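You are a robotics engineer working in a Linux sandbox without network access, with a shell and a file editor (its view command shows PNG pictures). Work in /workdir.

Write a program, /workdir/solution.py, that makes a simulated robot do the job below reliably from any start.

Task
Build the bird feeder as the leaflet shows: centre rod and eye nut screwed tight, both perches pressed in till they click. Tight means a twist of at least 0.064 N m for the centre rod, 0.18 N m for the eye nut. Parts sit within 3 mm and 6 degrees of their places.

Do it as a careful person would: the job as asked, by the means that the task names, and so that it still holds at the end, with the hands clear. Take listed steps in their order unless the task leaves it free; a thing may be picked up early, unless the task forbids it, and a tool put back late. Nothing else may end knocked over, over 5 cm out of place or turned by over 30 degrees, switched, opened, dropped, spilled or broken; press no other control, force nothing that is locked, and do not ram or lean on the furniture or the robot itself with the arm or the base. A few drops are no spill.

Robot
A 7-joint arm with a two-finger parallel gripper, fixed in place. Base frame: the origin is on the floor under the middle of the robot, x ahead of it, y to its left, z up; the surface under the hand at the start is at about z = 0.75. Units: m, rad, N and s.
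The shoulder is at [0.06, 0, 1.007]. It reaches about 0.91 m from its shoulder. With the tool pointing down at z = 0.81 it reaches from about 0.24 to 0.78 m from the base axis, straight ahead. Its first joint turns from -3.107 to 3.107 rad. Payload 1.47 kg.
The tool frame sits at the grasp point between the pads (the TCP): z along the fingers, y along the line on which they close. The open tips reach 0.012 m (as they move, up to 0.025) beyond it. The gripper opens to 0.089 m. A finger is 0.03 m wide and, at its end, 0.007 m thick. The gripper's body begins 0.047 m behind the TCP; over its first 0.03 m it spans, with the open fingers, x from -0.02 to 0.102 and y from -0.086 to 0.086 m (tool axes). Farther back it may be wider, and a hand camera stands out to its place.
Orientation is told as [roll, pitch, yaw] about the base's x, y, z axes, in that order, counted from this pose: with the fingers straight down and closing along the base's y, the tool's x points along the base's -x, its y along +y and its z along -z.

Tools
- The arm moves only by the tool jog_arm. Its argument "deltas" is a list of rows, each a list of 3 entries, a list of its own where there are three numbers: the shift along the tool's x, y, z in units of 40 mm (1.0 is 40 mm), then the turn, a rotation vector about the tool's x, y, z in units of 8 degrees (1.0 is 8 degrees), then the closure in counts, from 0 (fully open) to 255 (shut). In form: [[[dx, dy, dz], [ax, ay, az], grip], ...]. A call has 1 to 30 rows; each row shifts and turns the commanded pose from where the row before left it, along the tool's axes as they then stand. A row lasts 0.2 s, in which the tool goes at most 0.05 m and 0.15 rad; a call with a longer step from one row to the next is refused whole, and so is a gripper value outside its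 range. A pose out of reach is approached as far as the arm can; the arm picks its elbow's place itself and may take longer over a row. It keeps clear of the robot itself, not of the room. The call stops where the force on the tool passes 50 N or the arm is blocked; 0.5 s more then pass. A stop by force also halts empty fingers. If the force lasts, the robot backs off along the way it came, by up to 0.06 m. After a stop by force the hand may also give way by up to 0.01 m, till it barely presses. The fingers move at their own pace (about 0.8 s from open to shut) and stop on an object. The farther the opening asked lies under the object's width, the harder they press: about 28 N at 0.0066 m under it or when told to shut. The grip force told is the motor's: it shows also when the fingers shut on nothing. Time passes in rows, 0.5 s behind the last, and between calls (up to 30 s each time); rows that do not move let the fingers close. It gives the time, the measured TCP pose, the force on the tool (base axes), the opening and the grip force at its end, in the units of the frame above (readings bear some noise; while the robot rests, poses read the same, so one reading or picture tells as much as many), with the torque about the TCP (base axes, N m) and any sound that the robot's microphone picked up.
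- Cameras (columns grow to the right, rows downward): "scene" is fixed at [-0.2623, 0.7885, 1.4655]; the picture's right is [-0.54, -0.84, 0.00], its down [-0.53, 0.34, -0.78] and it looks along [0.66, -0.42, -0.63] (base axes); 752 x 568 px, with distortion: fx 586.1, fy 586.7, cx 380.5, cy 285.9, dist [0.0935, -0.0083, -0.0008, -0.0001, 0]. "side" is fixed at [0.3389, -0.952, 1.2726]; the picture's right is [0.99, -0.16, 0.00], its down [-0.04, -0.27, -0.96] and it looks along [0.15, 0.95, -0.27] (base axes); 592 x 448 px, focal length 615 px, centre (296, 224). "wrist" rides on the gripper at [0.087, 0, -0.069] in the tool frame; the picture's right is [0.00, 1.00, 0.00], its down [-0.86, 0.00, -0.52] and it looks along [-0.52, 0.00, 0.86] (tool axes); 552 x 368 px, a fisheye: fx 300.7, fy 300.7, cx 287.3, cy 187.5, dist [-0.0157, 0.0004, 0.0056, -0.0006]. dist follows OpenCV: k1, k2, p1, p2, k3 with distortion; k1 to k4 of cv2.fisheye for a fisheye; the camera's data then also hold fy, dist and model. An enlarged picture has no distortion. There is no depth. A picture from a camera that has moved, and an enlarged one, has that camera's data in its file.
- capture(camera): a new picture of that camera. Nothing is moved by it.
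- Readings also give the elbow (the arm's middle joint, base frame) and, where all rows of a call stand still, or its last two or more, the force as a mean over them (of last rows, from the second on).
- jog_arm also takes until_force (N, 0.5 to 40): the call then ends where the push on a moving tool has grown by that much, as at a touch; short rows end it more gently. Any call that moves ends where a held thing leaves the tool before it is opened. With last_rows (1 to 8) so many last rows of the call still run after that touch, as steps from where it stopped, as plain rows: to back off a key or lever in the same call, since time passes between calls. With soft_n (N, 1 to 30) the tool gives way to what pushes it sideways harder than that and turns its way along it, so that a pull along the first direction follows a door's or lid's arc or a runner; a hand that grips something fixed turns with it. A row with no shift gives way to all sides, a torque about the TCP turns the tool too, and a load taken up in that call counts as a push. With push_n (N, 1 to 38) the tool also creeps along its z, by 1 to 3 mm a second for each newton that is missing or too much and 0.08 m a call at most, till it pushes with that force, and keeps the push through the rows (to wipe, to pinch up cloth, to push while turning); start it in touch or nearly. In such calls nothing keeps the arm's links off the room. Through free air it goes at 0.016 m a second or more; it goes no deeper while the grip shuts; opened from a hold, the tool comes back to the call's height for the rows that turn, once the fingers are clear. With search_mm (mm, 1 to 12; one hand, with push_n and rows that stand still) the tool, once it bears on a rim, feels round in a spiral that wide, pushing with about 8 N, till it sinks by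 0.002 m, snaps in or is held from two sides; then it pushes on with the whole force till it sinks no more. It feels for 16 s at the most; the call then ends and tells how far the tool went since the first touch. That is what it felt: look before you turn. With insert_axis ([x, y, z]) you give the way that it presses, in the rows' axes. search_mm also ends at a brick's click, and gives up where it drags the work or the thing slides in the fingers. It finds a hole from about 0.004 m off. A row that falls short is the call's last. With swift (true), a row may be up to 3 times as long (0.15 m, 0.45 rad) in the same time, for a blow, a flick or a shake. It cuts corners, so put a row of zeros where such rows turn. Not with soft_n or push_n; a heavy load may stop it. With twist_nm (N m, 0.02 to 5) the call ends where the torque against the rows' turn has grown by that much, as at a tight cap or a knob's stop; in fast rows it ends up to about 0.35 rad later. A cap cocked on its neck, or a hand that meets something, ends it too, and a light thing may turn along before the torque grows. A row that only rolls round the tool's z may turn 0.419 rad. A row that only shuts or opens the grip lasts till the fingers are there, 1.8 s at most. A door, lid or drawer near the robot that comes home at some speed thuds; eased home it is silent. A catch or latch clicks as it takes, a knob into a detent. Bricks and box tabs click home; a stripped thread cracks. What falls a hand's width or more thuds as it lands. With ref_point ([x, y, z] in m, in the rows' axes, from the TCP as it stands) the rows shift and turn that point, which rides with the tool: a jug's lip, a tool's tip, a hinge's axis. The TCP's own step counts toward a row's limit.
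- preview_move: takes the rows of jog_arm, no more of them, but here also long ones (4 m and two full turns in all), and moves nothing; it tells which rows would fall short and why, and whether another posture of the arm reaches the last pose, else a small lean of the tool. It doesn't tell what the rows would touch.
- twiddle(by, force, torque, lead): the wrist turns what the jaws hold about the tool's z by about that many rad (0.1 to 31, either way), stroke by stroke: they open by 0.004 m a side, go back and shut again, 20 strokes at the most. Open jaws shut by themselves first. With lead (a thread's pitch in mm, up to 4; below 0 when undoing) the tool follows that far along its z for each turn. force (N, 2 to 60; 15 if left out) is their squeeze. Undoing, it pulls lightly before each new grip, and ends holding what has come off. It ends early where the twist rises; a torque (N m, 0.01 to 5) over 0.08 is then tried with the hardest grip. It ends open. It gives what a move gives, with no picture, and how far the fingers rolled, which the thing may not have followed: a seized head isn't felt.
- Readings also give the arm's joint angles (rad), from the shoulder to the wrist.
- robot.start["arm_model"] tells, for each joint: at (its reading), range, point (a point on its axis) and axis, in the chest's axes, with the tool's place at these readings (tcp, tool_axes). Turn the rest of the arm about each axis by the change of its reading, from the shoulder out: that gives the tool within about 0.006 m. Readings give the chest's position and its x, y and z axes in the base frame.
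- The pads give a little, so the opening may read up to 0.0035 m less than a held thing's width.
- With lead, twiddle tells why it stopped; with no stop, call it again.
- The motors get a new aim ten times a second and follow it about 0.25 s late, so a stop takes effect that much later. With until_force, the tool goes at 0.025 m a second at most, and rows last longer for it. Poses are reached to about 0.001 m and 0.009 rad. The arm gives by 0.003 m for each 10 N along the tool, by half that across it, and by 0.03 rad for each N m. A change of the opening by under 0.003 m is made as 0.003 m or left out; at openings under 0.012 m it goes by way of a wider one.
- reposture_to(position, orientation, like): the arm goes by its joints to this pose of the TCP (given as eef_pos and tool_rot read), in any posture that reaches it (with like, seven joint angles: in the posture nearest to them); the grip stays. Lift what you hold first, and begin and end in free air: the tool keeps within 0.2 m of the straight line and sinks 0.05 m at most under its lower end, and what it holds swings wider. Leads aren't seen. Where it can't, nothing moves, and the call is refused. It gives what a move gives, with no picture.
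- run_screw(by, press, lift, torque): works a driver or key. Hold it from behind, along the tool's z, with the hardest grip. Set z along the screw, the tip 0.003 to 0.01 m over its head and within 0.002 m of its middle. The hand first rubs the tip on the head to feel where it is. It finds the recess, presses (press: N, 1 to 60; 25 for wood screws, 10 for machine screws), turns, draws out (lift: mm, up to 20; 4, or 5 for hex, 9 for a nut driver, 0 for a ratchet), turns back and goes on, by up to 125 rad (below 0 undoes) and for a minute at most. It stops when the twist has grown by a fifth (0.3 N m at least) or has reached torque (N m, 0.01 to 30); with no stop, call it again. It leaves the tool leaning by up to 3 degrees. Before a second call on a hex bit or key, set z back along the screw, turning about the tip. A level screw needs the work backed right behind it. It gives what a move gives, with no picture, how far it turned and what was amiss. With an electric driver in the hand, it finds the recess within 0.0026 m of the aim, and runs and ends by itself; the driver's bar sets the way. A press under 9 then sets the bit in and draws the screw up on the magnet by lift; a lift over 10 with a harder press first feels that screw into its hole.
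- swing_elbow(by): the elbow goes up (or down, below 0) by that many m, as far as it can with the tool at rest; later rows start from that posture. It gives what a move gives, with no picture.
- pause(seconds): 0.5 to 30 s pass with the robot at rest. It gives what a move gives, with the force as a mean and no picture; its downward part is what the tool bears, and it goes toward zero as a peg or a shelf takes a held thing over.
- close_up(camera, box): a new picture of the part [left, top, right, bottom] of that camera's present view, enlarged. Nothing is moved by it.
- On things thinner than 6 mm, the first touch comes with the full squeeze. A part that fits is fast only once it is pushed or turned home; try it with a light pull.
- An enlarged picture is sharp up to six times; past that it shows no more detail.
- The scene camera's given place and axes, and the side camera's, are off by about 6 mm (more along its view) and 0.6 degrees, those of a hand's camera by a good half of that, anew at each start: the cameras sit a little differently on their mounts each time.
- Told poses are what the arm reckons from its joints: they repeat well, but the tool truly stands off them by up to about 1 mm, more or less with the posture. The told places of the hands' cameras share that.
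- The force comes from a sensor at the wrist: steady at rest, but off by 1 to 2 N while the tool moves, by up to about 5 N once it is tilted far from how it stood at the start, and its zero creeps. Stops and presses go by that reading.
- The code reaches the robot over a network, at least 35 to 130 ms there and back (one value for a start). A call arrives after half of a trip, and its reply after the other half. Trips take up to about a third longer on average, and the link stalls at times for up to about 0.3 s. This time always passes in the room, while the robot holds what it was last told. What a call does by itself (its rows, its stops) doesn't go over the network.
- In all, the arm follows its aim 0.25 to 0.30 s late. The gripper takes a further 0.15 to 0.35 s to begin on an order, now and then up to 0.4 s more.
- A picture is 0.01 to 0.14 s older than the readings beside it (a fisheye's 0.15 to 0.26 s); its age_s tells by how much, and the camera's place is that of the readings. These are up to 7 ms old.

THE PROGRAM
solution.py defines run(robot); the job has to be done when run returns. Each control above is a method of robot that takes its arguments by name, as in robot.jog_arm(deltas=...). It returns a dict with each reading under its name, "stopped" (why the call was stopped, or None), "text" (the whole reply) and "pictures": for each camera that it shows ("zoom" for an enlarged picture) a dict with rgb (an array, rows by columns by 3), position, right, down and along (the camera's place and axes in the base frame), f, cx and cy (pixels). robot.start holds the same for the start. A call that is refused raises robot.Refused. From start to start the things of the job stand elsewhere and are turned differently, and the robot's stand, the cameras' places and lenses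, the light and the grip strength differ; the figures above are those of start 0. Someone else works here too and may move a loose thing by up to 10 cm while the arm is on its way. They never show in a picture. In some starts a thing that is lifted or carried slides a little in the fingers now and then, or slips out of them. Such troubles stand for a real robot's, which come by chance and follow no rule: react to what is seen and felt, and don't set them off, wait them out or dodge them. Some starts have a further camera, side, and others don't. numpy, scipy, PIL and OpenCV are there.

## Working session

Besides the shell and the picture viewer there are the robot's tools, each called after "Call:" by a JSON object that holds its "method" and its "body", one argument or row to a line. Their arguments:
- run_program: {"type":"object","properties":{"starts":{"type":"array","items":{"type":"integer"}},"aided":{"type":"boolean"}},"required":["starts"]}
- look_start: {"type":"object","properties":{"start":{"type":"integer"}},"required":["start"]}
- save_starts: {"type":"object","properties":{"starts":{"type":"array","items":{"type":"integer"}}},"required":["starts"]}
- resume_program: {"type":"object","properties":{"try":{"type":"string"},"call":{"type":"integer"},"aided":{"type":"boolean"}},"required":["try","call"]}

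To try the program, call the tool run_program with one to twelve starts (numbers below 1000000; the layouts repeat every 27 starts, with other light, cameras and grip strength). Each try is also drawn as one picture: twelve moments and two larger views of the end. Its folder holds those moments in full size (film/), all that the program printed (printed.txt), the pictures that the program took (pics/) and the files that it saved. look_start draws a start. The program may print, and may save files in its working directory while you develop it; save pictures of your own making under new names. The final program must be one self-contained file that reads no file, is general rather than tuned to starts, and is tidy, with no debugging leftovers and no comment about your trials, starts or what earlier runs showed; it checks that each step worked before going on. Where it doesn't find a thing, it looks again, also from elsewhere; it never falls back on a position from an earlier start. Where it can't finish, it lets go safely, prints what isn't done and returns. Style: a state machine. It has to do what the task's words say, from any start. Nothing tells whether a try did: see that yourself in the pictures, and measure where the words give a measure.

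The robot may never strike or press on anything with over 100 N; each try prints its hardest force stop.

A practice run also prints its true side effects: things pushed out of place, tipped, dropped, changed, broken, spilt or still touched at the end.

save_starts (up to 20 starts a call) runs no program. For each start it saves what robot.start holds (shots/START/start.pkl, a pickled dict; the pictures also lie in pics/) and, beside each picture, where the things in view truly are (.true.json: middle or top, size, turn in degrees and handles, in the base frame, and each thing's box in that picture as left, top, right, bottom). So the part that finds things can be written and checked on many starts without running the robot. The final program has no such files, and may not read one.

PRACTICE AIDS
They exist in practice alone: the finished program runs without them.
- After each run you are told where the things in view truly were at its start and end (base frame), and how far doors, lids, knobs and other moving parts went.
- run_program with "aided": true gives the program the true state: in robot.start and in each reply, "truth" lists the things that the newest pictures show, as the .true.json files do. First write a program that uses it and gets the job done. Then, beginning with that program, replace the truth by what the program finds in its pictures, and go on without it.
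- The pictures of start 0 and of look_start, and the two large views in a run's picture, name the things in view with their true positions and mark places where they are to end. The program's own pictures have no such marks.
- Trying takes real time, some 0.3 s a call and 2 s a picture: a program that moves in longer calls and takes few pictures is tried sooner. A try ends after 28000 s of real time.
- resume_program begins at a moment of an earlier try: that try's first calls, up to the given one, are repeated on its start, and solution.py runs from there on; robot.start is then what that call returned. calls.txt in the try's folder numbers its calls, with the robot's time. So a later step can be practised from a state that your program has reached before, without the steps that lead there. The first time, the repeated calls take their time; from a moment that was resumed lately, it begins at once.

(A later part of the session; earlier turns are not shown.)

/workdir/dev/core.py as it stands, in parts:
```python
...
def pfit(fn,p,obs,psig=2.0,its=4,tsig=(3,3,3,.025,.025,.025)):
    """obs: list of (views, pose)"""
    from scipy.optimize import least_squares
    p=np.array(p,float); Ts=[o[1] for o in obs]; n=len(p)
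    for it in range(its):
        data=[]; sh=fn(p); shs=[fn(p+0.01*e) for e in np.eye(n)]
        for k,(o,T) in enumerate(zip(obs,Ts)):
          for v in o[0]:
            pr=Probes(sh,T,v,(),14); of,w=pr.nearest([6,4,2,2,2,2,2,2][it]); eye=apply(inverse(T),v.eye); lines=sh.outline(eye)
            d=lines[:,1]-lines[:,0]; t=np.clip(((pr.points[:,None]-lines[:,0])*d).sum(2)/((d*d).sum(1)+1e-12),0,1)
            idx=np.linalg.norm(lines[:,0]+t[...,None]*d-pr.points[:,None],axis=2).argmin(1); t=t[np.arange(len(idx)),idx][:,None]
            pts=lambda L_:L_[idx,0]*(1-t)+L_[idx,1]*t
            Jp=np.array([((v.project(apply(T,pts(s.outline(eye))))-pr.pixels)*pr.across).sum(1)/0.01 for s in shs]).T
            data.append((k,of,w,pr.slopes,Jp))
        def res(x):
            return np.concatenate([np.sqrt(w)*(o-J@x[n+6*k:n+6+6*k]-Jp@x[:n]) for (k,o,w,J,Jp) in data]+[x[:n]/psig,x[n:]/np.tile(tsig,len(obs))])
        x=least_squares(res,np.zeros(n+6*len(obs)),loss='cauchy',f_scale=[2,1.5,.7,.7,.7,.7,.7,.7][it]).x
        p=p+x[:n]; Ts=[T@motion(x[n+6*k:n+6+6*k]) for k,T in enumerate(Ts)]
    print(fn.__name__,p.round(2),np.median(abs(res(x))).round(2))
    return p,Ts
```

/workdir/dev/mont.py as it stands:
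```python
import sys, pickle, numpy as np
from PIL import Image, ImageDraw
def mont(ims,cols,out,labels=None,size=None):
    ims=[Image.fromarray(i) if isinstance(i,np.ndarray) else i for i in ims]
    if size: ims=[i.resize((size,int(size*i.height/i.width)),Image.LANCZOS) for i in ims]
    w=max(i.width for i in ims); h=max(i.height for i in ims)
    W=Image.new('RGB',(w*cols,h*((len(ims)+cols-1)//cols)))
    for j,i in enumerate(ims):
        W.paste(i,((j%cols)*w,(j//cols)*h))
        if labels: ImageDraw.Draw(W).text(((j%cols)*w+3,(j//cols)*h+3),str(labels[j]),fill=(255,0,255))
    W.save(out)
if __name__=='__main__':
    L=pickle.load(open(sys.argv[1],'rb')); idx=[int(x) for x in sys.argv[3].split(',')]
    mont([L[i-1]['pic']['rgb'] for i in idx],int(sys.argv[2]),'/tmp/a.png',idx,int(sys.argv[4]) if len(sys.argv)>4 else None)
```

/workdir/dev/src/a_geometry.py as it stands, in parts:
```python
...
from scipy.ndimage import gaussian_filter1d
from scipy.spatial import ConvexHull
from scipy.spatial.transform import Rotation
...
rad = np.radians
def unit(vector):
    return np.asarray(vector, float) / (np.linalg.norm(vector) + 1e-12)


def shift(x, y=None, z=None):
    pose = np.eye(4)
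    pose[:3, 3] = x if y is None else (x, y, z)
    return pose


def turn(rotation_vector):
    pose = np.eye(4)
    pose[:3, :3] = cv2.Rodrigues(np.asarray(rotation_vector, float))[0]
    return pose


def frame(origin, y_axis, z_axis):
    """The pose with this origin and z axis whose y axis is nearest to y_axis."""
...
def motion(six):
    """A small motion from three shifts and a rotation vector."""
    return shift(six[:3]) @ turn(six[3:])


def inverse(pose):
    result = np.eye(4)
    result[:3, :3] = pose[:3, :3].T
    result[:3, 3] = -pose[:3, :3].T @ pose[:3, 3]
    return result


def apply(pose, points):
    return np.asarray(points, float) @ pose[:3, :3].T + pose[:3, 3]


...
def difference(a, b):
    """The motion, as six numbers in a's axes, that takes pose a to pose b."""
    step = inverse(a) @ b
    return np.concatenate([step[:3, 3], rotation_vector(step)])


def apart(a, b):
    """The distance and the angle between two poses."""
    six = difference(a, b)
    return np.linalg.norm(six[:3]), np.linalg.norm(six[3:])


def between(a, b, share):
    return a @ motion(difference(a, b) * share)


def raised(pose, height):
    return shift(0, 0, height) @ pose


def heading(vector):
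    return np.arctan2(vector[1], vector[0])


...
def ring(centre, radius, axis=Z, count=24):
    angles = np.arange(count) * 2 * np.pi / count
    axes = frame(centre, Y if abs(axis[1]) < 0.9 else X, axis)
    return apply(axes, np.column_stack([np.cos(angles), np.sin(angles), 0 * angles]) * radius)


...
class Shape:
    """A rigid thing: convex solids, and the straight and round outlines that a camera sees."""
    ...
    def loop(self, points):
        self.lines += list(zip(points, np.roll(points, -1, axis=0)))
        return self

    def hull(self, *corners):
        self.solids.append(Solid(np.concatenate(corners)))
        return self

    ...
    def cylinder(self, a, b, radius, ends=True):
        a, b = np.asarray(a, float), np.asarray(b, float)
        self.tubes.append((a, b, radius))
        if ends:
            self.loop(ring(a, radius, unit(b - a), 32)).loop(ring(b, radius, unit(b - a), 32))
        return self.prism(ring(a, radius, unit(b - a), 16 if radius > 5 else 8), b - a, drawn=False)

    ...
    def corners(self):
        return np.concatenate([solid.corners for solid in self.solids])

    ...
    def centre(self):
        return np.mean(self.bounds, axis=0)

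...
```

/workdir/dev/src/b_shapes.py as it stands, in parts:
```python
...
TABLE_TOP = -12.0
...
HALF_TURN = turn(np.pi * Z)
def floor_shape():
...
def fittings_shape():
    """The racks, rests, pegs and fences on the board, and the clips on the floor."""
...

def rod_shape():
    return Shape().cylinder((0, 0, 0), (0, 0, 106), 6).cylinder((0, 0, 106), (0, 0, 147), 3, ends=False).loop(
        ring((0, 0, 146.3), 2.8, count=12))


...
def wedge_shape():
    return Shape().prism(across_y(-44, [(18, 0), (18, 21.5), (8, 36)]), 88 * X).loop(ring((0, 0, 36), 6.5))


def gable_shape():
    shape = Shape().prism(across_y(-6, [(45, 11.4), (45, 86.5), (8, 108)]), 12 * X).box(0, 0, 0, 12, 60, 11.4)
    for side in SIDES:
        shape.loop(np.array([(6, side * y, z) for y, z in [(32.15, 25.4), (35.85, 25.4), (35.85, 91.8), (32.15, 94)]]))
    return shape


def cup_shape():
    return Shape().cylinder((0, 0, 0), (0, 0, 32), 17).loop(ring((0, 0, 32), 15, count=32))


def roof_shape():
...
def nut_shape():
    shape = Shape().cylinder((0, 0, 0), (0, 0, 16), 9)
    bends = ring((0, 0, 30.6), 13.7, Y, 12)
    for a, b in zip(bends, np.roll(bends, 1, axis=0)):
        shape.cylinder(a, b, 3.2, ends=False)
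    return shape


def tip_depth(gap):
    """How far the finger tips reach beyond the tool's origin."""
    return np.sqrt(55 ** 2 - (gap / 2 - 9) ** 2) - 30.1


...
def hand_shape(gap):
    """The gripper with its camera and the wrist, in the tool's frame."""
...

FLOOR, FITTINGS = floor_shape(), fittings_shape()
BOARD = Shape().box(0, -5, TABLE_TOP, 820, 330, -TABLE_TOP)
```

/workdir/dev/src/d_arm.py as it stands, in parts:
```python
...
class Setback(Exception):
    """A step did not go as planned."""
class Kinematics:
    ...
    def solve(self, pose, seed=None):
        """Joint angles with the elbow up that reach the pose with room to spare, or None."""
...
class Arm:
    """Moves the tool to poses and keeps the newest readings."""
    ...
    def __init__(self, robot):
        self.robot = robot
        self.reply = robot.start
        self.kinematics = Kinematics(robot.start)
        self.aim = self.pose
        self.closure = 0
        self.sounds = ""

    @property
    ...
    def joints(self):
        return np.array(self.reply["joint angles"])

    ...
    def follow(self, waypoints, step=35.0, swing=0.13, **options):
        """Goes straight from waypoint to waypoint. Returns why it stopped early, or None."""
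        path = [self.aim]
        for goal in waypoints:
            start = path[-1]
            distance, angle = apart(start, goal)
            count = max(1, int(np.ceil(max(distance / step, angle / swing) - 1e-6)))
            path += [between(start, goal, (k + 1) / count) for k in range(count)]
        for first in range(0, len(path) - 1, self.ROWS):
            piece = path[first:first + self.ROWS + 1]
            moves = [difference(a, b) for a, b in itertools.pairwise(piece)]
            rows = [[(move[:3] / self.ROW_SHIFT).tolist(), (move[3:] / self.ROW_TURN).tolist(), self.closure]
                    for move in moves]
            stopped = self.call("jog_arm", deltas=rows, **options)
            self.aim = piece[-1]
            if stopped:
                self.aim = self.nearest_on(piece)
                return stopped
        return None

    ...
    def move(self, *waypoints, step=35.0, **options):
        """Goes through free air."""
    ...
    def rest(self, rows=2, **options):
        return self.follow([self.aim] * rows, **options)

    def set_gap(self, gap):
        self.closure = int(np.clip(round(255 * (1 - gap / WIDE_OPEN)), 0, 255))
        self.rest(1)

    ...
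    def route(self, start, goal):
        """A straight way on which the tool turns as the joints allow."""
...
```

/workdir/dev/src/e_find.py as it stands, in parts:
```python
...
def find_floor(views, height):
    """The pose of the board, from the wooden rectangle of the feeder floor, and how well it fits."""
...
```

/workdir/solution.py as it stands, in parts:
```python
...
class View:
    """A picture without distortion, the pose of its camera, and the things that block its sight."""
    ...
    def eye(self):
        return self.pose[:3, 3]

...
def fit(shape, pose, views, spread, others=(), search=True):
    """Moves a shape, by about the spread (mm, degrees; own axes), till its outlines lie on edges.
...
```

View /tmp/a.png

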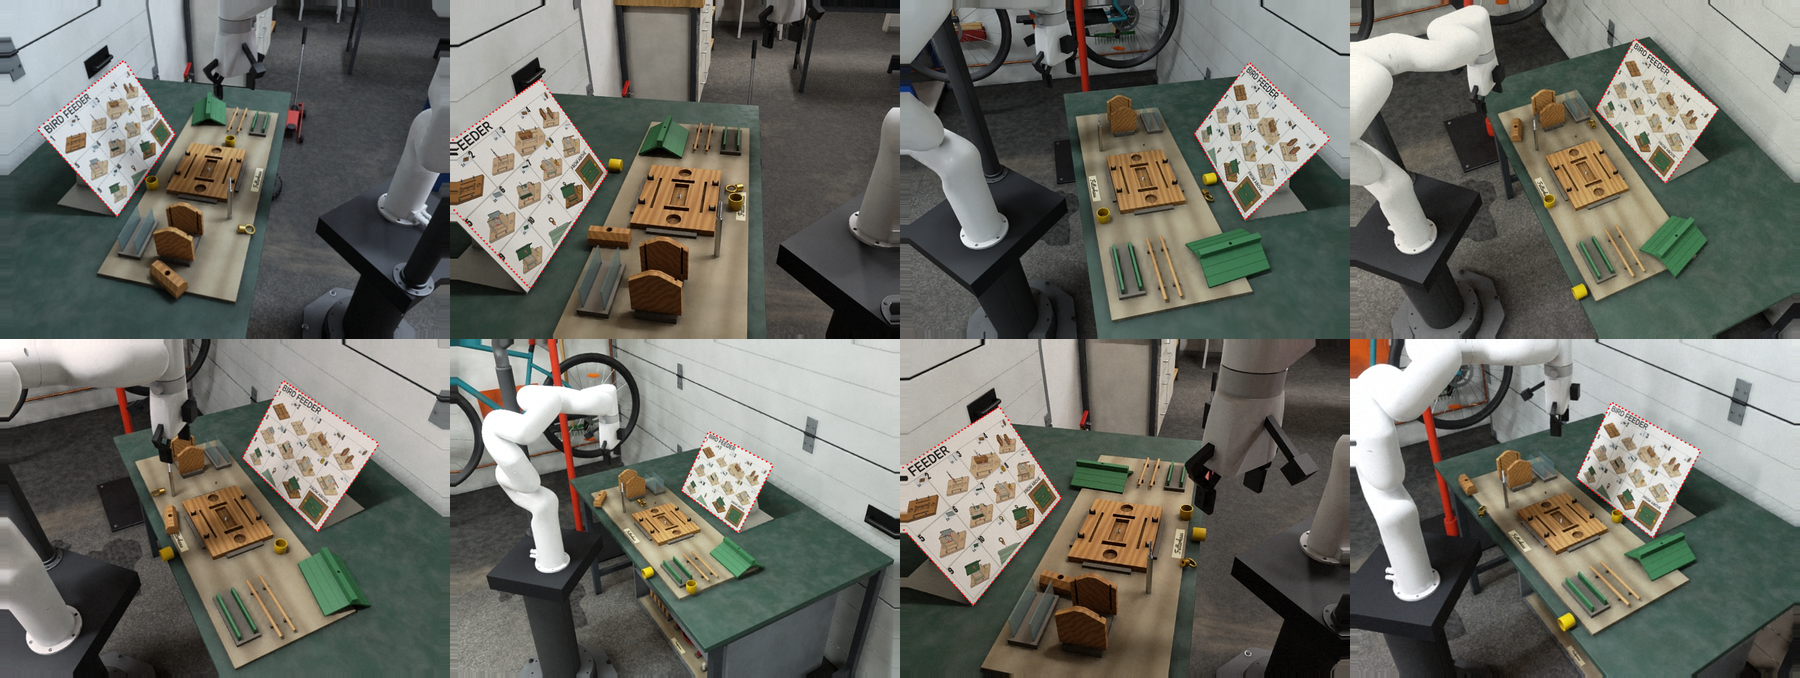

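```bash
cd /workdir/dev/src; python - <<'EOF'
s=open('b_shapes.py').read()
s=s.replace('''def rod_shape():''','''def leaflet_shape():
    """The leaflet on its easel, with the middle of its foot as origin."""
    top = 300 * np.array([0, np.sin(rad(30)), np.cos(rad(30))])
    face = np.array([(-211, 0, 0), (211, 0, 0), top + 211 * X, top - 211 * X])
    return Shape().loop(face).hull(face, face[2:] * (1, 1.3, 0))


def rod_shape():''')
s=s.replace("FLOOR, FITTINGS = floor_shape(), fittings_shape()","FLOOR, FITTINGS, LEAFLET = floor_shape(), fittings_shape(), leaflet_shape()")
s+='''class Grip:
    """A way to hold a part: the tool's pose in the part's frame."""

    def __init__(self, across, width, point, lean, depth, aside=0.0, cost=0.0):
        """The pads close along `across` on the point, which lies `depth` behind their tips and `aside` off their
        middle. Without lean, the fingers point down the part's z, or along its x if they close along z."""
        upright = frame(point, across, -Z if abs(across[2]) < 0.5 else X)
        self.pose = upright @ turn(Y * rad(lean)) @ shift(aside, 0, depth - tip_depth(width))
        self.width, self.cost = width, cost


class Kind:
    """A sort of part: its shape and colour, the turns that leave it alike, how it rests, and its grips."""

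    def __init__(self, shape, colour, twins, rests, grips):
        self.shape, self.colour, self.twins, self.grips = shape, colour, twins, grips
        self.rests = [raised(rest, -apply(rest, shape.corners)[:, 2].min()) for rest in rests]


def turns_about(axis, count):
    return [turn(axis * 2 * np.pi * k / count) for k in range(count)]


UPRIGHT = np.eye(4)
ROD = Kind(rod_shape(), "steel", turns_about(Z, 24), [UPRIGHT], [Grip(Y, 12, (0, 0, 92), 0, 13)])
WEDGE = Kind(wedge_shape(), "wood", turns_about(Z, 2), [UPRIGHT], [])
GABLE = Kind(gable_shape(), "wood", [UPRIGHT], [UPRIGHT], [])
PANE = Kind(Shape().box(0, 0, 0, 107, 3, 60), "clear", turns_about(Z, 2), [UPRIGHT], [])
TROUGH = Kind(Shape().box(0, 0, 0, 124, 6, 28), "green", turns_about(Z, 2), [UPRIGHT], [])
CUP = Kind(cup_shape(), "yellow", turns_about(Z, 24), [UPRIGHT, turn(X * rad(90))], [])
PERCH = Kind(Shape().cylinder(-85 * X, 85 * X, 4.5), "wood", turns_about(Z, 2), [UPRIGHT], [])
ROOF = Kind(roof_shape(), "green", turns_about(Z, 2), [UPRIGHT], [])
NUT = Kind(nut_shape(), "brass", turns_about(Z, 2), [UPRIGHT, turn(X * rad(101))], [])


class Part:
    """One part: where it is to end, and where it is thought to be, both in the board's frame."""

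    def __init__(self, name, kind, place, rack=None):
        self.name, self.kind, self.shape = name, kind, kind.shape
        self.place, self.pose = place, rack
        self.fitted = False


def kit():
    """The parts in the leaflet's order."""
    return [Part("centre rod", ROD, shift(0, 0, 6), shift(-175, -105, 0)),
            Part("seed wedge", WEDGE, shift(0, 0, 6)),
            Part("first gable wall", GABLE, shift(56, 0, 6.6) @ HALF_TURN, shift(-255, -10, 4) @ HALF_TURN),
            Part("second gable wall", GABLE, shift(-56, 0, 6.6), shift(-335, -10, 4)),
            Part("first pane", PANE, shift(0, 34, 32), shift(-295, 83, 4)),
            Part("second pane", PANE, shift(0, -34, 32), shift(-295, 123, 4)),
            Part("first trough board", TROUGH, shift(0, 59, 8), shift(300, -95, 4)),
            Part("second trough board", TROUGH, shift(0, -59, 8), shift(300, -135, 4)),
            Part("first seed cup", CUP, shift(94, 0, 8)),
            Part("second seed cup", CUP, shift(-94, 0, 8)),
            Part("first perch", PERCH, shift(0, 84.2, 26), shift(310, -9, 12.5)),
            Part("second perch", PERCH, shift(0, -84.2, 26), shift(310, -45, 12.5)),
            Part("roof", ROOF, shift(0, 0, 82)),
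            Part("eye nut", NUT, shift(0, 0, 139))]


'''
open('b_shapes.py','w').write(s)
EOF
cat > f_world.py <<'EOF'
# ----------------------------------------------------------------------------------------------
# The bench, and ways across it
# ----------------------------------------------------------------------------------------------
class Bench:
    """What is known of the things before the robot."""

    HEIGHT = 762.0

    def __init__(self):
        self.board = None
        self.leaflet = None
        self.parts = kit()

    def pose(self, part):
        return self.board @ part.pose

    def note(self, part, pose):
        part.pose = inverse(self.board) @ pose

    def things(self, *skipped):
        """Shapes with their poses in the base frame."""
        if self.board is None:
            return []
        things = [(shape, self.board) for shape in (BOARD, FLOOR, FITTINGS) if shape not in skipped]
        things += [(part.shape, self.pose(part)) for part in self.parts
                   if part.pose is not None and part not in skipped]
        return things + ([] if self.leaflet is None else [(LEAFLET, self.board @ self.leaflet)])

    @property
    def level(self):
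        return self.HEIGHT if self.board is None else self.board[2, 3]

    def room(self, shape, pose, things, limit):
        """How far a shape stays from the table and the things, counted up to the limit."""
        limit = min(limit, apply(pose, shape.corners)[:, 2].min() - self.level - TABLE_TOP)
        back = inverse(pose)
        for other, place in things:
            if limit <= 0:
                break
            limit = shape.room(other, back @ place, limit)
        return limit


class Pilot:
    """Takes the hand, and what it holds, across the bench."""

    CRUISE = 175.0

    def __init__(self, arm, bench):
        self.arm, self.bench = arm, bench
        self.load, self.held = None, None

    def bodies(self):
        """The shapes that ride with the tool, with their poses in its frame."""
        bodies = [(hand_shape(round(self.arm.gap)), np.eye(4))]
        return bodies + ([] if self.load is None else [(self.load.shape, self.held)])

    def room(self, tool, limit=15.0):
        things = self.bench.things(self.load)
        for shape, pose in self.bodies():
            limit = self.bench.room(shape, tool @ pose, things, limit)
        return limit

    def is_free(self, way):
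        """Whether a way keeps its distance from all things, but for near its ends."""
        poses = np.array(steps(way, 12.0, 0.12))
        gone = np.cumsum([0] + [np.dot(apart(a, b), (1, 100)) for a, b in itertools.pairwise(poses)])
        first, last = self.room(poses[0]) - 1, self.room(poses[-1]) - 1
        needs = np.minimum(12.0, np.minimum(first + 0.08 * gone, last + 0.08 * (gone[-1] - gone)))
        return all(self.room(pose, need + 0.1) >= need for pose, need in zip(poses, needs) if need > 0)

    def overhead(self, pose, clearance):
        """A pose above this one with all that the arm carries so high over the board, if the arm reaches it."""
        lowest = min(apply(pose @ place, shape.corners)[:, 2].min() for shape, place in self.bodies())
        lift = self.bench.level + clearance - lowest
        while lift > 0 and self.arm.kinematics.solve(raised(pose, lift)) is None:
            lift -= 15
        return raised(pose, max(lift, 0))

    def ways(self, start, goal):
        distance, angle = apart(start, goal)
        if np.linalg.norm((goal - start)[:2, 3]) < 50 and angle < 0.5:
            yield [goal]
        across = self.arm.route(start, goal)
        for clearance in (self.CRUISE, self.CRUISE + 60):
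            yield [self.overhead(pose, clearance) for pose in [start, *across]] + [goal]
        middle = shift(np.append(400 * unit((start + goal)[:2, 3]), self.bench.level + 300))
        for turned in (start, goal):
            middle[:3, :3] = turned[:3, :3]
            if self.arm.kinematics.solve(middle) is not None:
                across = self.arm.route(start, middle) + self.arm.route(middle, goal)
                yield [self.overhead(pose, self.CRUISE) for pose in [start, *across]] + [goal]

    def travel(self, goal):
        start = self.arm.aim
        for way in self.ways(start, goal):
            if self.is_free([start, *way]):
                return self.arm.move(*way)
        raise Setback("there is no free way")


EOF
cat > g_eyes.py <<'EOF'
# ----------------------------------------------------------------------------------------------
# The cameras
# ----------------------------------------------------------------------------------------------
class Eyes:
    """Takes pictures with the hand camera, whose true place on its mount it works out, and with the fixed ones."""

    def __init__(self, robot, arm, bench, pilot):
        self.robot, self.arm, self.bench, self.pilot = robot, arm, bench, pilot
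        self.lens = robot.start["pictures"]["wrist"]
        self.mount = inverse(arm.pose) @ View(self.lens).pose
        self.correction = np.eye(4)
        self.fixed = [name for name in robot.start["pictures"] if name != "wrist"]

    def hand_view(self, picture):
        fingers = Shape()
        fingers.solids = hand_shape(round(self.arm.gap)).solids[:12]
        return View(picture, self.correction, [(fingers, self.arm.pose)])

    def wide(self):
        self.arm.calm()
        return self.hand_view(self.robot.capture(camera="wrist")["pictures"]["wrist"])

    def close(self, points, margin=8):
        """An enlarged picture from the hand camera of the part of its view that holds these points."""
        self.arm.calm()
        local = apply(inverse(self.arm.pose @ self.mount), points)
        sideways = np.linalg.norm(local[:, :2], axis=1, keepdims=True) + 1e-9
        pixels = local[:, :2] / sideways * np.arctan2(sideways, local[:, 2:]) * self.lens["f"]
        pixels += (self.lens["cx"], self.lens["cy"])
        size = np.array(self.lens["rgb"].shape[1::-1])
        low, high = np.clip([pixels.min(0) - margin, pixels.max(0) + margin], 0, size)
        half = np.maximum((high - low) / 2, 46)
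        middle = np.clip((low + high) / 2, half, size - half)
        box = np.concatenate([middle - half, middle + half]).round().astype(int).tolist()
        return self.hand_view(self.robot.close_up(camera="wrist", box=box)["pictures"]["zoom"])

    def from_the_room(self):
        """New pictures from the fixed cameras, set right by the floor where it is known."""
        views = [View(self.robot.capture(camera=name)["pictures"][name]) for name in self.fixed]
        for view in views if self.bench.board is not None else ():
            others = [(hand_shape(round(self.arm.gap)), self.arm.pose), *self.bench.things(FLOOR)]
            seen, score = fit(FLOOR, self.bench.board, [view], (14, 14, 8, 0.5, 0.5, 0.7), others)
            if score > 0.6:
                view.pose = self.bench.board @ inverse(seen) @ view.pose
        return views

    def standpoint(self, target, distance, azimuth, slant):
        """The tool's pose with the camera looking at a target, towards an azimuth and so far off the vertical."""
        along = np.array([np.cos(azimuth) * np.sin(slant), np.sin(azimuth) * np.sin(slant), -np.cos(slant)])
        down = np.array([np.cos(azimuth) * np.cos(slant), np.sin(azimuth) * np.cos(slant), np.sin(slant)])
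        return frame(target - distance * along, down, along) @ inverse(self.mount)

    def go_to_see(self, target, distance, azimuth, slant):
        """Brings the camera before a target, as near to the wanted direction as the arm can. Says whether it could."""
        choices = itertools.product((0, 15, -15, 30, -30, 50, -50, 75, -75, 110, -110, 180), (0, -15, 15, 30), (0, 60))
        for veer, dip, back in sorted(choices, key=lambda c: abs(c[0]) + 1.5 * abs(c[1]) + 0.5 * c[2]):
            tool = self.standpoint(target, distance + back, azimuth + rad(veer), slant + rad(dip))
            if self.arm.kinematics.solve(tool) is not None and self.pilot.room(tool, 25) >= 25:
                self.pilot.travel(tool)
                return True
        return False

    def calibrate(self, views, board):
        """Fits the board's pose and the camera's place on its mount to pictures of the floor from all round."""
        spread = np.array([30, 30, 30, 0.002, 0.002, 0.1, 4, 4, 4, 0.015, 0.015, 0.015])
        start = board
        sights = [fit(FLOOR, board, [view], (12, 12, 10, 1, 1, 1.5)) for view in views]
        sights = [(view, inverse(view.pose) @ seen) for view, (seen, score) in zip(views, sights) if score > 0.6]
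        if len(sights) < 3:
            raise Setback("the floor is not seen well enough")
        marks = FLOOR.corners[FLOOR.corners[:, 2] > 1]

        def misses(guess):
            errors = []
            for view, seen in sights:
                expected = apply(inverse(view.told @ motion(guess[6:])) @ start @ motion(guess[:6]), marks)
                found = apply(seen, marks)
                errors.append(300 * (expected[:, :2] / expected[:, 2:] - found[:, :2] / found[:, 2:]).ravel() / 0.3)
            return np.concatenate([*errors, guess / spread])

        best = least_squares(misses, np.zeros(12), x_scale=spread, loss="soft_l1").x
        self.correction = motion(best[6:])
        for view in views:
            view.pose = view.told @ self.correction
        return start @ motion(best[:6]), np.abs(misses(best)[:-12]).mean() * 0.3


EOF
python - <<'EOF'
s=open('a_geometry.py').read()
s=s.replace("from scipy.spatial import ConvexHull","from scipy.optimize import least_squares\nfrom scipy.spatial import ConvexHull")
s=s.replace('''def raised(''','''def steps(waypoints, length, angle):
    """The poses along straight lines through the waypoints, no farther apart than this length and angle."""
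    path = [waypoints[0]]
    for start, goal in itertools.pairwise(waypoints):
        count = max(1, int(np.ceil(max(np.divide(apart(start, goal), (length, angle))) - 1e-6)))
        path += [between(start, goal, (k + 1) / count) for k in range(count)]
    return path


def raised(''')
open('a_geometry.py','w').write(s)
s=open('d_arm.py').read()
s=s.replace('''        path = [self.aim]
        for goal in waypoints:
            start = path[-1]
            distance, angle = apart(start, goal)
            count = max(1, int(np.ceil(max(distance / step, angle / swing) - 1e-6)))
            path += [between(start, goal, (k + 1) / count) for k in range(count)]
''','''        path = steps([self.aim, *waypoints], step, swing)
''')
s=s.replace('''            self.aim = piece[-1]
''','''            self.aim = piece[-1]
            self.still = apart(piece[-2], piece[-1])[0] + 100 * apart(piece[-2], piece[-1])[1] < 0.1
''')
s=s.replace('''        self.sounds = ""
''','''        self.still = True
        self.sounds = ""
''')
s=s.replace('''    def set_gap(''','''    def calm(self):
        """Lets the arm come to rest, for a picture or a reading."""
        if not self.still:
            self.rest(2)

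    def set_gap(''')
open('d_arm.py','w').write(s)
EOF
cd ..; cat > probe_survey.py <<'EOF'
import pickle
def run(robot):
    arm=Arm(robot); bench=Bench(); pilot=Pilot(arm,bench); eyes=Eyes(robot,arm,bench,pilot); log={}
    def pack(v): return dict(rgb=v.rgb,f=v.focal,cx=v.centre[0],cy=v.centre[1],position=v.pose[:3,3]/1000,down=v.pose[:3,1],along=v.pose[:3,2],gap=v.gap,tool=v.blockers[0][1])
    def tag(v): v.gap=arm.gap; return v
    tr=robot.start['truth']
    B,sc=find_floor([View(p) for p in robot.start['pictures'].values()],762)
    if B[:3,1]@B[:3,3]<0: B=B@HALF_TURN
    bench.board=B; out=heading(B[:3,3]); views=[]
    first=1 if arm.joints[6]>0 else -1
    for az,sl in ((40,31),(110,10),(180,25),(250,42),(320,15)):
        eyes.go_to_see(apply(B,(0,0,18)),330,out+first*rad(az),rad(sl)); views.append(tag(eyes.close(apply(B,FLOOR.corners),14)))
        print(az,arm.reply['clock'],arm.joints)
    B,res=eyes.calibrate(views,B); bench.board=B
    print('res',res,'corr',(difference(np.eye(4),eyes.correction)*[1,1,1,57,57,57]).round(2),B[:3,3].round(1),B[:3,2].round(4))
    log['board']=B; log['cal']=[pack(v) for v in views]; log['wide']=[]; log['corr']=eyes.correction
    bench.leaflet=shift(0,190,-12)
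    for x in (-280,0,280):
        eyes.go_to_see(apply(B,(x,0,0)),400,heading(-B[:3,1]),0); v=tag(eyes.wide()); log['wide'].append(pack(v))
        print(x,arm.reply['clock'],arm.joints)
    log['close']=[]
    for t in tr:
        if any(n in t['name'] for n in ('wedge','cup','roof','nut')):
            c=np.array(t['centre'])*1000; r=max(t['size'])*500+10; vs=[]
            for az,sl in ((150,10),(240,38)):
                try:
                    if eyes.go_to_see(c,190+1.2*r,heading(c)+rad(az),rad(sl)):
                        vs.append(pack(tag(eyes.close(np.concatenate([ring(c,r,a,8) for a in (X,Y,Z)]),4))))
                    else: print('cannot see',t['name'])
                except Setback as e: print(t['name'],e)
            print(t['name'],arm.reply['clock'],arm.joints); log['close'].append((t,vs))
    pickle.dump(log,open('log.pkl','wb'))
EOF
cat > build.sh <<'EOF'
#!/bin/bash
# usage: build.sh [extra file ...]
cd /workdir/dev; cat src/*.py "$@" > ../solution.py; python -m py_compile ../solution.py && wc -l ../solution.py
EOF
chmod +x build.sh; ./build.sh probe_survey.py
```

```text
1023 ../solution.py
```

Call:
{"method": "run_program", "body": {
  "starts": [0,1,2],
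  "aided": true
}}

```text
start 0: the program ran to its end; ended at 98 s after 48 calls; force stops 0; side effects: none; picture: runs/010_start0/film.png
truly, at the start (base frame, m): seed wedge middle [0.185, 0.66, 0.78], turned -163.0 degrees; gable wall middle [0.23, 0.619, 0.82], turned -45.0 degrees; clear pane middle [0.324, 0.656, 0.796], turned -45.0 degrees; trough board middle [0.59, 0.081, 0.78], turned -45.0 degrees; seed cup middle [0.56, 0.256, 0.778], turned 34.0 degrees; gable wall middle [0.286, 0.562, 0.82], turned 135.0 degrees; clear pane middle [0.352, 0.684, 0.796], turned -45.0 degrees; trough board middle [0.619, 0.11, 0.78], turned -45.0 degrees; seed cup middle [0.503, 0.565, 0.778], turned 60.0 degrees; feeder roof middle [0.776, 0.214, 0.79], turned 148.0 degrees; centre rod middle [0.276, 0.438, 0.835], turned -45.0 degrees; perch middle [0.661, 0.138, 0.775], turned -45.0 degrees; perch middle [0.687, 0.163, 0.775], turned -45.0 degrees; eye nut middle [0.215, 0.424, 0.769], turned -27.0 degrees; feeder floor middle [0.474, 0.389, 0.778], turned -45.0 degrees; feeder project board middle [0.47, 0.385, 0.764], turned -45.0 degrees
truly, at the end (base frame, m): seed wedge middle [0.185, 0.66, 0.78], turned -163.0 degrees; gable wall middle [0.23, 0.619, 0.82], turned -45.0 degrees; clear pane middle [0.324, 0.656, 0.796], turned -45.0 degrees; trough board middle [0.59, 0.081, 0.78], turned -45.0 degrees; seed cup middle [0.56, 0.256, 0.778], turned 34.0 degrees; gable wall middle [0.286, 0.562, 0.82], turned 135.0 degrees; clear pane middle [0.352, 0.684, 0.796], turned -45.0 degrees; trough board middle [0.619, 0.11, 0.78], turned -45.0 degrees; seed cup middle [0.503, 0.565, 0.778], turned 60.0 degrees; feeder roof middle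 [0.776, 0.214, 0.79], turned 148.0 degrees; centre rod middle [0.276, 0.438, 0.835], turned -45.0 degrees; perch middle [0.661, 0.138, 0.775], turned -45.0 degrees; perch middle [0.687, 0.163, 0.775], turned -45.0 degrees; eye nut middle [0.215, 0.424, 0.769], turned -27.0 degrees; feeder project board middle [0.47, 0.385, 0.764], turned -45.0 degrees; feeder floor middle [0.474, 0.389, 0.778], turned -45.0 degrees
40 2.5 [ 0.777  0.131  0.098  1.815 -0.012  1.199 -2.258]
110 6.4 [ 0.639  0.229 -0.012  1.702  0.394  1.14  -1.438]
180 10.1 [ 0.93   0.464 -0.236  1.372  0.106  1.21   0.003]
250 14.4 [ 0.738  0.637 -0.375  1.166  0.377  1.494  0.897]
320 18.1 [ 1.257  0.569 -0.674  1.253  0.152  1.634  2.377]
res 0.22267726427481901 corr [ 0.02 -1.53 -3.12 -0.06 -0.37  0.1 ] [472.2 389.8 762.1] [ 7.e-04 -1.e-04  1.e+00]
-280 26.0 [ 1.567  0.047 -0.25   1.913 -0.375  0.742  0.757]
0 28.7 [ 1.443 -0.255 -0.653  2.208 -0.246  0.606  0.143]
280 31.6 [ 1.262  0.26  -1.189  1.805  0.733  0.908 -1.019]
seed wedge 43.2 [ 1.475  0.757 -0.178  1.08   0.258  1.246 -1.072]
seed cup 58.7 [ 0.986  0.567 -0.538  1.55   0.199  1.171 -1.051]
seed cup 70.0 [ 0.942  1.033 -0.175  0.689  0.276  1.361 -1.079]
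feeder roof 83.9 [ 0.55   0.803 -0.269  0.915  0.101  1.37  -2.278]
eye nut 98.2 [ 1.419  0.175 -0.087  2.039 -0.089  1.014 -0.766]

start 1: the program ran to its end; ended at 98 s after 49 calls; force stops 0; side effects: none; picture: runs/010_start1/film.png
truly, at the start (base frame, m): seed wedge middle [0.374, 0.527, 0.78], turned -133.0 degrees; gable wall middle [0.159, 0.548, 0.82], turned -45.0 degrees; clear pane middle [0.253, 0.585, 0.796], turned -45.0 degrees; trough board middle [0.52, 0.011, 0.78], turned -45.0 degrees; seed cup middle [0.299, 0.228, 0.778], turned -150.0 degrees; gable wall middle [0.216, 0.491, 0.82], turned 135.0 degrees; clear pane middle [0.281, 0.614, 0.796], turned -45.0 degrees; trough board middle [0.548, 0.039, 0.78], turned -45.0 degrees; seed cup middle [0.631, 0.374, 0.767], turned -45.0 degrees; feeder roof middle [0.655, 0.189, 0.79], turned -45.0 degrees; centre rod middle [0.205, 0.368, 0.835], turned -45.0 degrees; perch middle [0.59, 0.067, 0.775], turned -45.0 degrees; perch middle [0.616, 0.093, 0.775], turned -45.0 degrees; eye nut middle [0.351, 0.186, 0.771], turned 160.0 degrees
truly, at the end (base frame, m): seed wedge middle [0.374, 0.527, 0.78], turned -133.0 degrees; gable wall middle [0.159, 0.548, 0.82], turned -45.0 degrees; clear pane middle [0.253, 0.585, 0.796], turned -45.0 degrees; trough board middle [0.52, 0.011, 0.78], turned -45.0 degrees; seed cup middle [0.299, 0.228, 0.778], turned -150.0 degrees; gable wall middle [0.216, 0.491, 0.82], turned 135.0 degrees; clear pane middle [0.281, 0.614, 0.796], turned -45.0 degrees; trough board middle [0.548, 0.039, 0.78], turned -45.0 degrees; seed cup middle [0.631, 0.374, 0.767], turned -45.0 degrees; feeder roof middle [0.655, 0.189,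 0.79], turned -45.0 degrees; centre rod middle [0.205, 0.368, 0.835], turned -45.0 degrees; perch middle [0.59, 0.067, 0.775], turned -45.0 degrees; perch middle [0.616, 0.093, 0.775], turned -45.0 degrees; eye nut middle [0.351, 0.186, 0.771], turned 160.0 degrees; feeder floor middle [0.403, 0.318, 0.778], turned -45.0 degrees; feeder project board middle [0.4, 0.315, 0.764], turned -45.0 degrees
40 4.3 [ 1.635 -0.295 -0.675  2.192 -0.195  1.194 -2.049]
110 8.3 [ 1.461 -0.201 -0.815  2.122  0.232  1.044 -1.342]
180 12.2 [ 1.407  0.093 -0.702  1.88   0.063  1.082  0.023]
250 16.5 [ 1.239  0.312 -0.925  1.74   0.407  1.356  0.768]
320 20.5 [ 1.923  0.209 -1.23   1.799  0.023  1.491  2.457]
res 0.08884478148758719 corr [-0.54 -4.08 -2.7   0.32 -0.39  0.18] [403.9 318.  762.3] [-5.e-04 -4.e-04  1.e+00]
-280 28.6 [ 2.505 -0.389 -0.92   2.143 -0.846  0.988  1.176]
0 31.6 [ 1.99  -1.056 -0.881  2.402 -1.086  1.159  0.735]
280 34.5 [ 1.855 -1.286 -1.122  2.033 -1.15   1.279  0.093]
seed wedge 47.0 [ 1.293  0.801 -0.274  1.023  0.106  1.414 -0.929]
seed cup 59.7 [ 1.934 -0.389 -0.984  2.456 -0.463  1.054 -0.438]
seed cup 74.1 [ 0.929  0.682 -0.379  1.386  0.166  1.037 -2.332]
feeder roof 85.0 [ 0.747  0.831 -0.557  0.909  0.291  1.524 -1.271]
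eye nut 97.8 [ 1.957 -0.424 -1.171  2.391 -0.531  1.084 -0.412]

start 2: the program ran to its end; ended at 103 s after 54 calls; force stops 0; side effects: none; picture: runs/010_start2/film.png
truly, at the start (base frame, m): seed wedge middle [0.057, 0.665, 0.78], turned -140.0 degrees; gable wall middle [0.088, 0.619, 0.82], turned -45.0 degrees; clear pane middle [0.182, 0.656, 0.796], turned -45.0 degrees; trough board middle [0.449, 0.081, 0.78], turned -45.0 degrees; seed cup middle [0.322, 0.195, 0.778], turned -165.0 degrees; gable wall middle [0.145, 0.562, 0.82], turned 135.0 degrees; clear pane middle [0.211, 0.684, 0.796], turned -45.0 degrees; trough board middle [0.477, 0.11, 0.78], turned -45.0 degrees; seed cup middle [0.502, 0.506, 0.766], turned 139.0 degrees; feeder roof middle [0.649, 0.266, 0.79], turned 51.0 degrees; centre rod middle [0.134, 0.438, 0.835], turned -45.0 degrees; perch middle [0.52, 0.138, 0.775], turned -45.0 degrees; perch middle [0.545, 0.163, 0.775], turned -45.0 degrees; eye nut middle [0.525, 0.441, 0.758], turned 55.0 degrees; feeder floor middle [0.332, 0.389, 0.778], turned -45.0 degrees; feeder project board middle [0.329, 0.385, 0.764], turned -45.0 degrees
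truly, at the end (base frame, m): seed wedge middle [0.057, 0.665, 0.78], turned -140.0 degrees; gable wall middle [0.088, 0.619, 0.82], turned -45.0 degrees; clear pane middle [0.182, 0.656, 0.796], turned -45.0 degrees; trough board middle [0.449, 0.081, 0.78], turned -45.0 degrees; seed cup middle [0.322, 0.195, 0.778], turned -165.0 degrees; gable wall middle [0.145, 0.562, 0.82], turned 135.0 degrees; clear pane middle [0.211, 0.684, 0.796], turned -45.0 degrees; trough board middle [0.477, 0.11, 0.78], turned -45.0 degrees; seed cup middle [0.502, 0.506, 0.766], turned 139.0 degrees; feeder roof middle [0.649, 0.266, 0.79], turned 51.0 degrees; centre rod middle [0.134, 0.438, 0.835], turned -45.0 degrees; perch middle [0.52, 0.138, 0.775], turned -45.0 degrees; perch middle [0.545, 0.163, 0.775], turned -45.0 degrees; eye nut middle [0.525, 0.441, 0.758], turned 55.0 degrees; feeder leaflet middle [0.571, 0.633, 0.883], turned -46.0 degrees; feeder floor middle [0.332, 0.389, 0.778], turned -45.0 degrees
40 3.1 [ 1.4   -0.176 -0.279  2.126 -0.051  1.187 -2.166]
110 7.0 [ 1.208 -0.093 -0.375  2.054  0.36   1.079 -1.41 ]
180 10.7 [ 1.36   0.147 -0.433  1.789  0.061  1.11   0.044]
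250 15.0 [ 1.159  0.297 -0.572  1.663  0.318  1.347  0.867]
320 19.0 [ 1.609  0.185 -0.66   1.696 -0.051  1.531  2.531]
res 0.15889710128969156 corr [-1.56  2.24  9.01  0.25  0.42 -0.65] [333.7 388.9 761.7] [-1.9e-03  6.0e-04  1.0e+00]
-280 27.3 [ 1.834 -0.007 -0.227  1.946 -0.513  0.867  1.082]
0 31.9 [ 1.604 -0.586 -0.503  2.436 -0.623  0.78   0.656]
280 35.0 [ 1.529 -0.785 -1.031  2.283 -0.672  0.838  0.019]
seed wedge 46.5 [ 1.578  0.723 -0.014  1.127  0.133  1.213 -1.002]
seed cup 62.3 [ 1.676 -0.351 -0.852  2.478 -0.398  1.028 -0.494]
seed cup 75.1 [ 1.115  0.887 -0.229  0.855  0.061  1.431 -1.4  ]
feeder roof 90.1 [ 0.672  0.698 -0.405  1.065  0.386  1.361 -1.134]
eye nut 102.7 [ 0.986  0.646 -0.335  1.414  0.37   1.063 -1.197]
```

```bash
ls -la --time-style=full-iso /workdir/runs
```

```text
total 48
drwxr-xr-x 12 agent agent 4096 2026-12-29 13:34:50.364306094 +0000 .
drwxr-xr-x  8 agent agent 4096 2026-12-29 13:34:34.332305418 +0000 ..
drwxr-xr-x  4 agent agent 4096 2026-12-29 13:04:38.568229675 +0000 003_start5
drwxr-xr-x  4 agent agent 4096 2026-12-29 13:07:14.852236267 +0000 004_start0
drwxr-xr-x  4 agent agent 4096 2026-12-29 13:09:31.624242036 +0000 005_start0
drwxr-xr-x  4 agent agent 4096 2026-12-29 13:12:08.876248669 +0000 006_start0
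drwxr-xr-x  4 agent agent 4096 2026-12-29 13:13:40.496252533 +0000 007_start0
drwxr-xr-x  4 agent agent 4096 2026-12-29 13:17:59.628263463 +0000 008_start0
drwxr-xr-x  4 agent agent 4096 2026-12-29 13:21:15.256271714 +0000 009_start20
drwxr-xr-x  4 agent agent 4096 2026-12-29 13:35:48.816308559 +0000 010_start0
drwxr-xr-x  4 agent agent 4096 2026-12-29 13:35:48.472308545 +0000 010_start1
drwxr-xr-x  4 agent agent 4096 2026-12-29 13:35:50.648308637 +0000 010_start2
```

```bash
cd /workdir/dev; cat > t3.py <<'EOF'
from core import *
ims=[];w=[]
for i in (0,1,2):
    L=pickle.load(open(f'/workdir/runs/010_start{i}/log.pkl','rb'))
    for t,vs in L['close']: ims+=[v['rgb'] for v in vs]
    w+=[v['rgb'] for v in L['wide']]
mont(ims,10,'/tmp/a.png',size=180); mont(w[:6],3,'/tmp/b.png',size=600)
EOF
python t3.py
```

```text
(no output)
```

View /tmp/a.png

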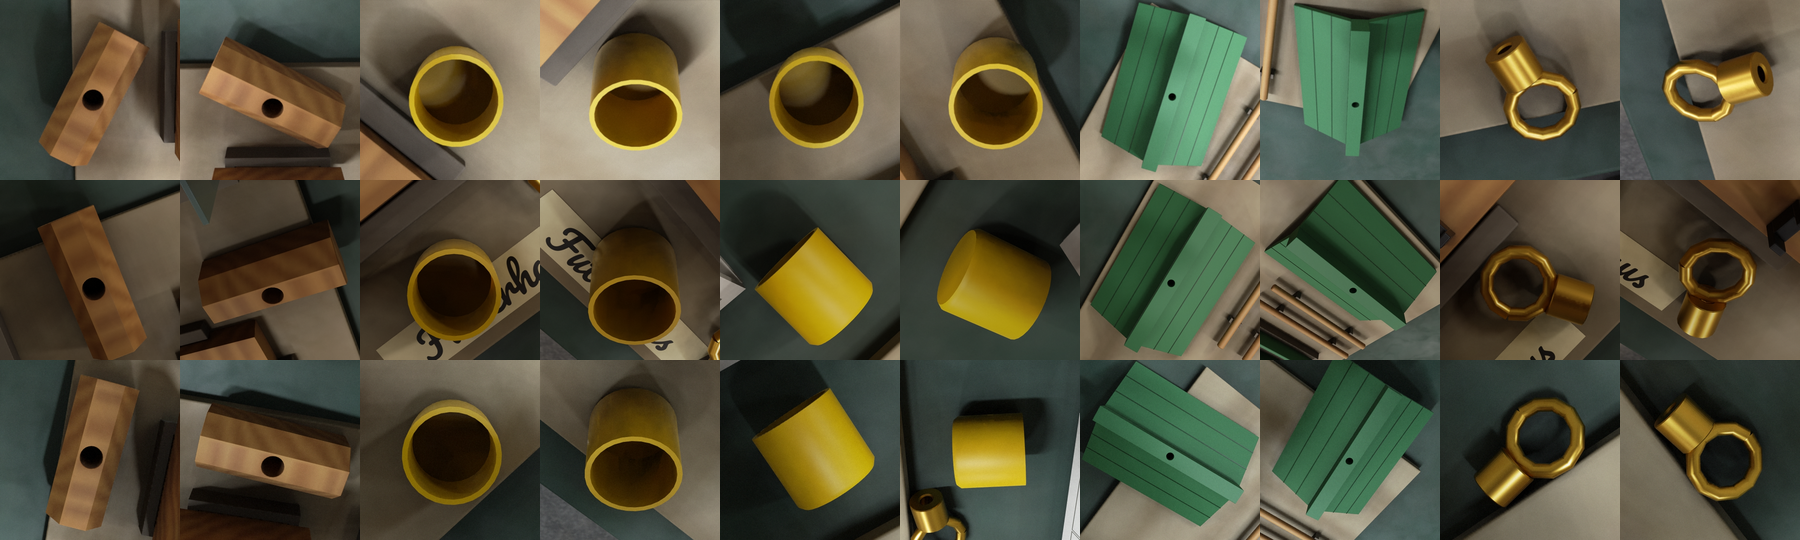

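View /tmp/b.png

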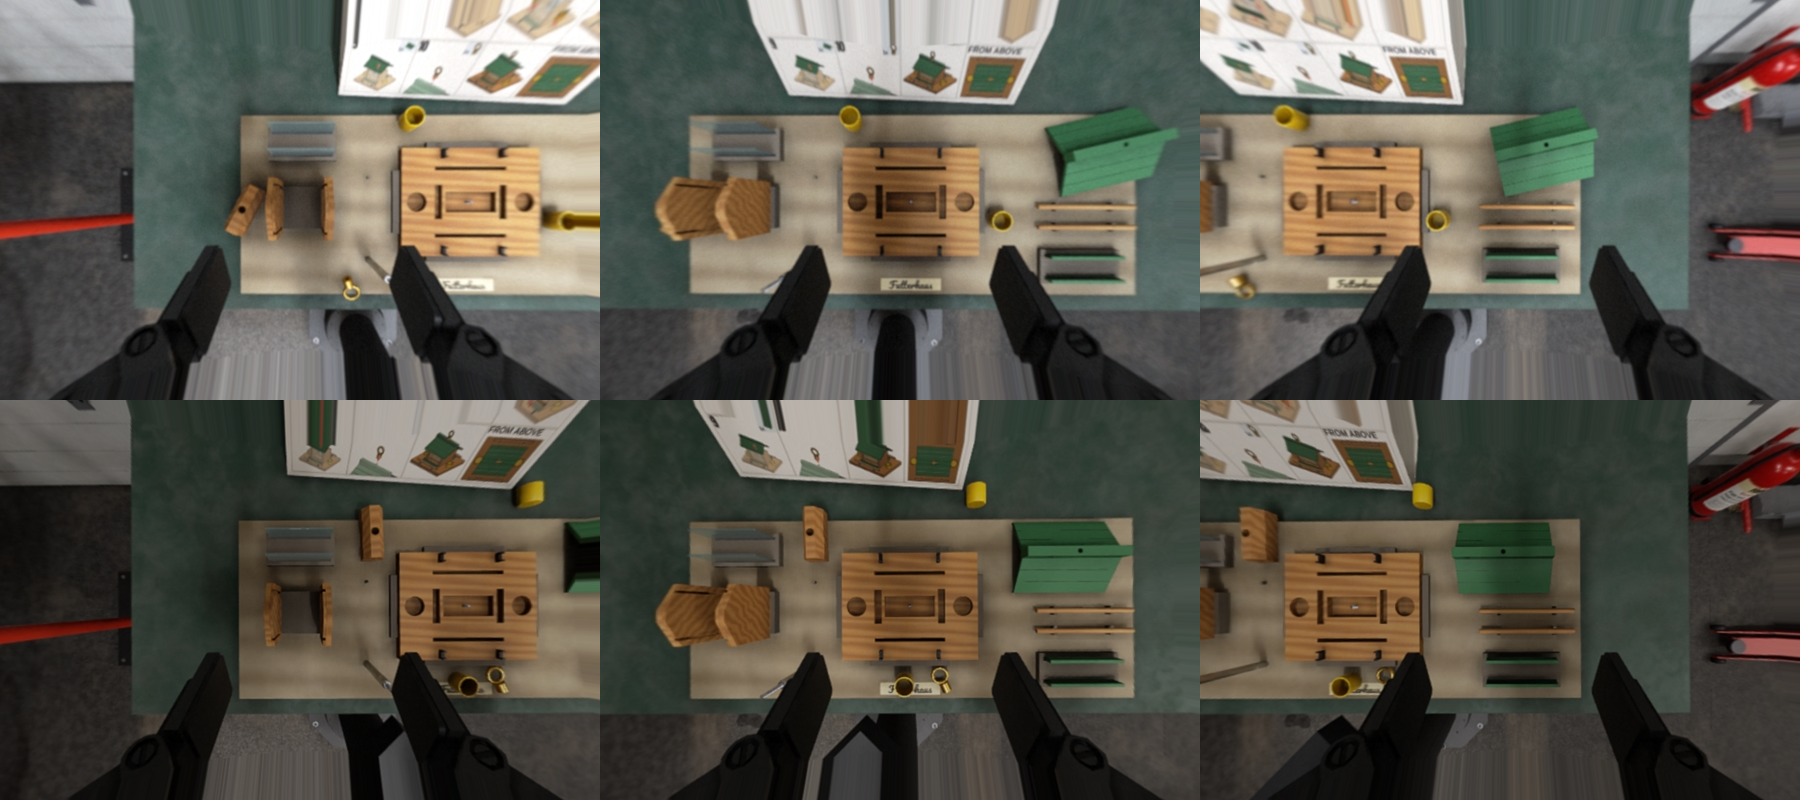

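```bash
cd /workdir/dev; cat > t4.py <<'EOF'
from core import *
import matplotlib; matplotlib.use('Agg'); import matplotlib.pyplot as plt
EOF
python t4.py 2>&1 | tail -1
cat > t4.py <<'EOF'
from core import *
ims=[]
for i in (0,1,2):
    L=pickle.load(open(f'/workdir/runs/010_start{i}/log.pkl','rb'))
    for t,vs in L['close']:
        im=np.full((400,300,3),255,np.uint8)
        for g in range(-2,4): cv2.line(im,(150+int(g*75),0),(150+int(g*75),400),(200,200,200)); cv2.line(im,(0,300-g*50),(300,300-g*50),(200,200,200))
        for v in vs:
            s=cv2.GaussianBlur(v['rgb'].astype('f4'),(0,0),1.2)[::5,::5].reshape(-1,3); l=np.log(s+6)
            a=l[:,0]-l[:,1]; b=l[:,1]-l[:,2]
            x=np.clip(150+a*150,0,299).astype(int); y=np.clip(300-b*100,0,399).astype(int); im[y,x]=np.clip(s*1.3,0,255)
        ims.append(im)
mont(ims,5,'/tmp/a.png')
EOF
python t4.py
```

```text
ModuleNotFoundError: No module named 'matplotlib'
```

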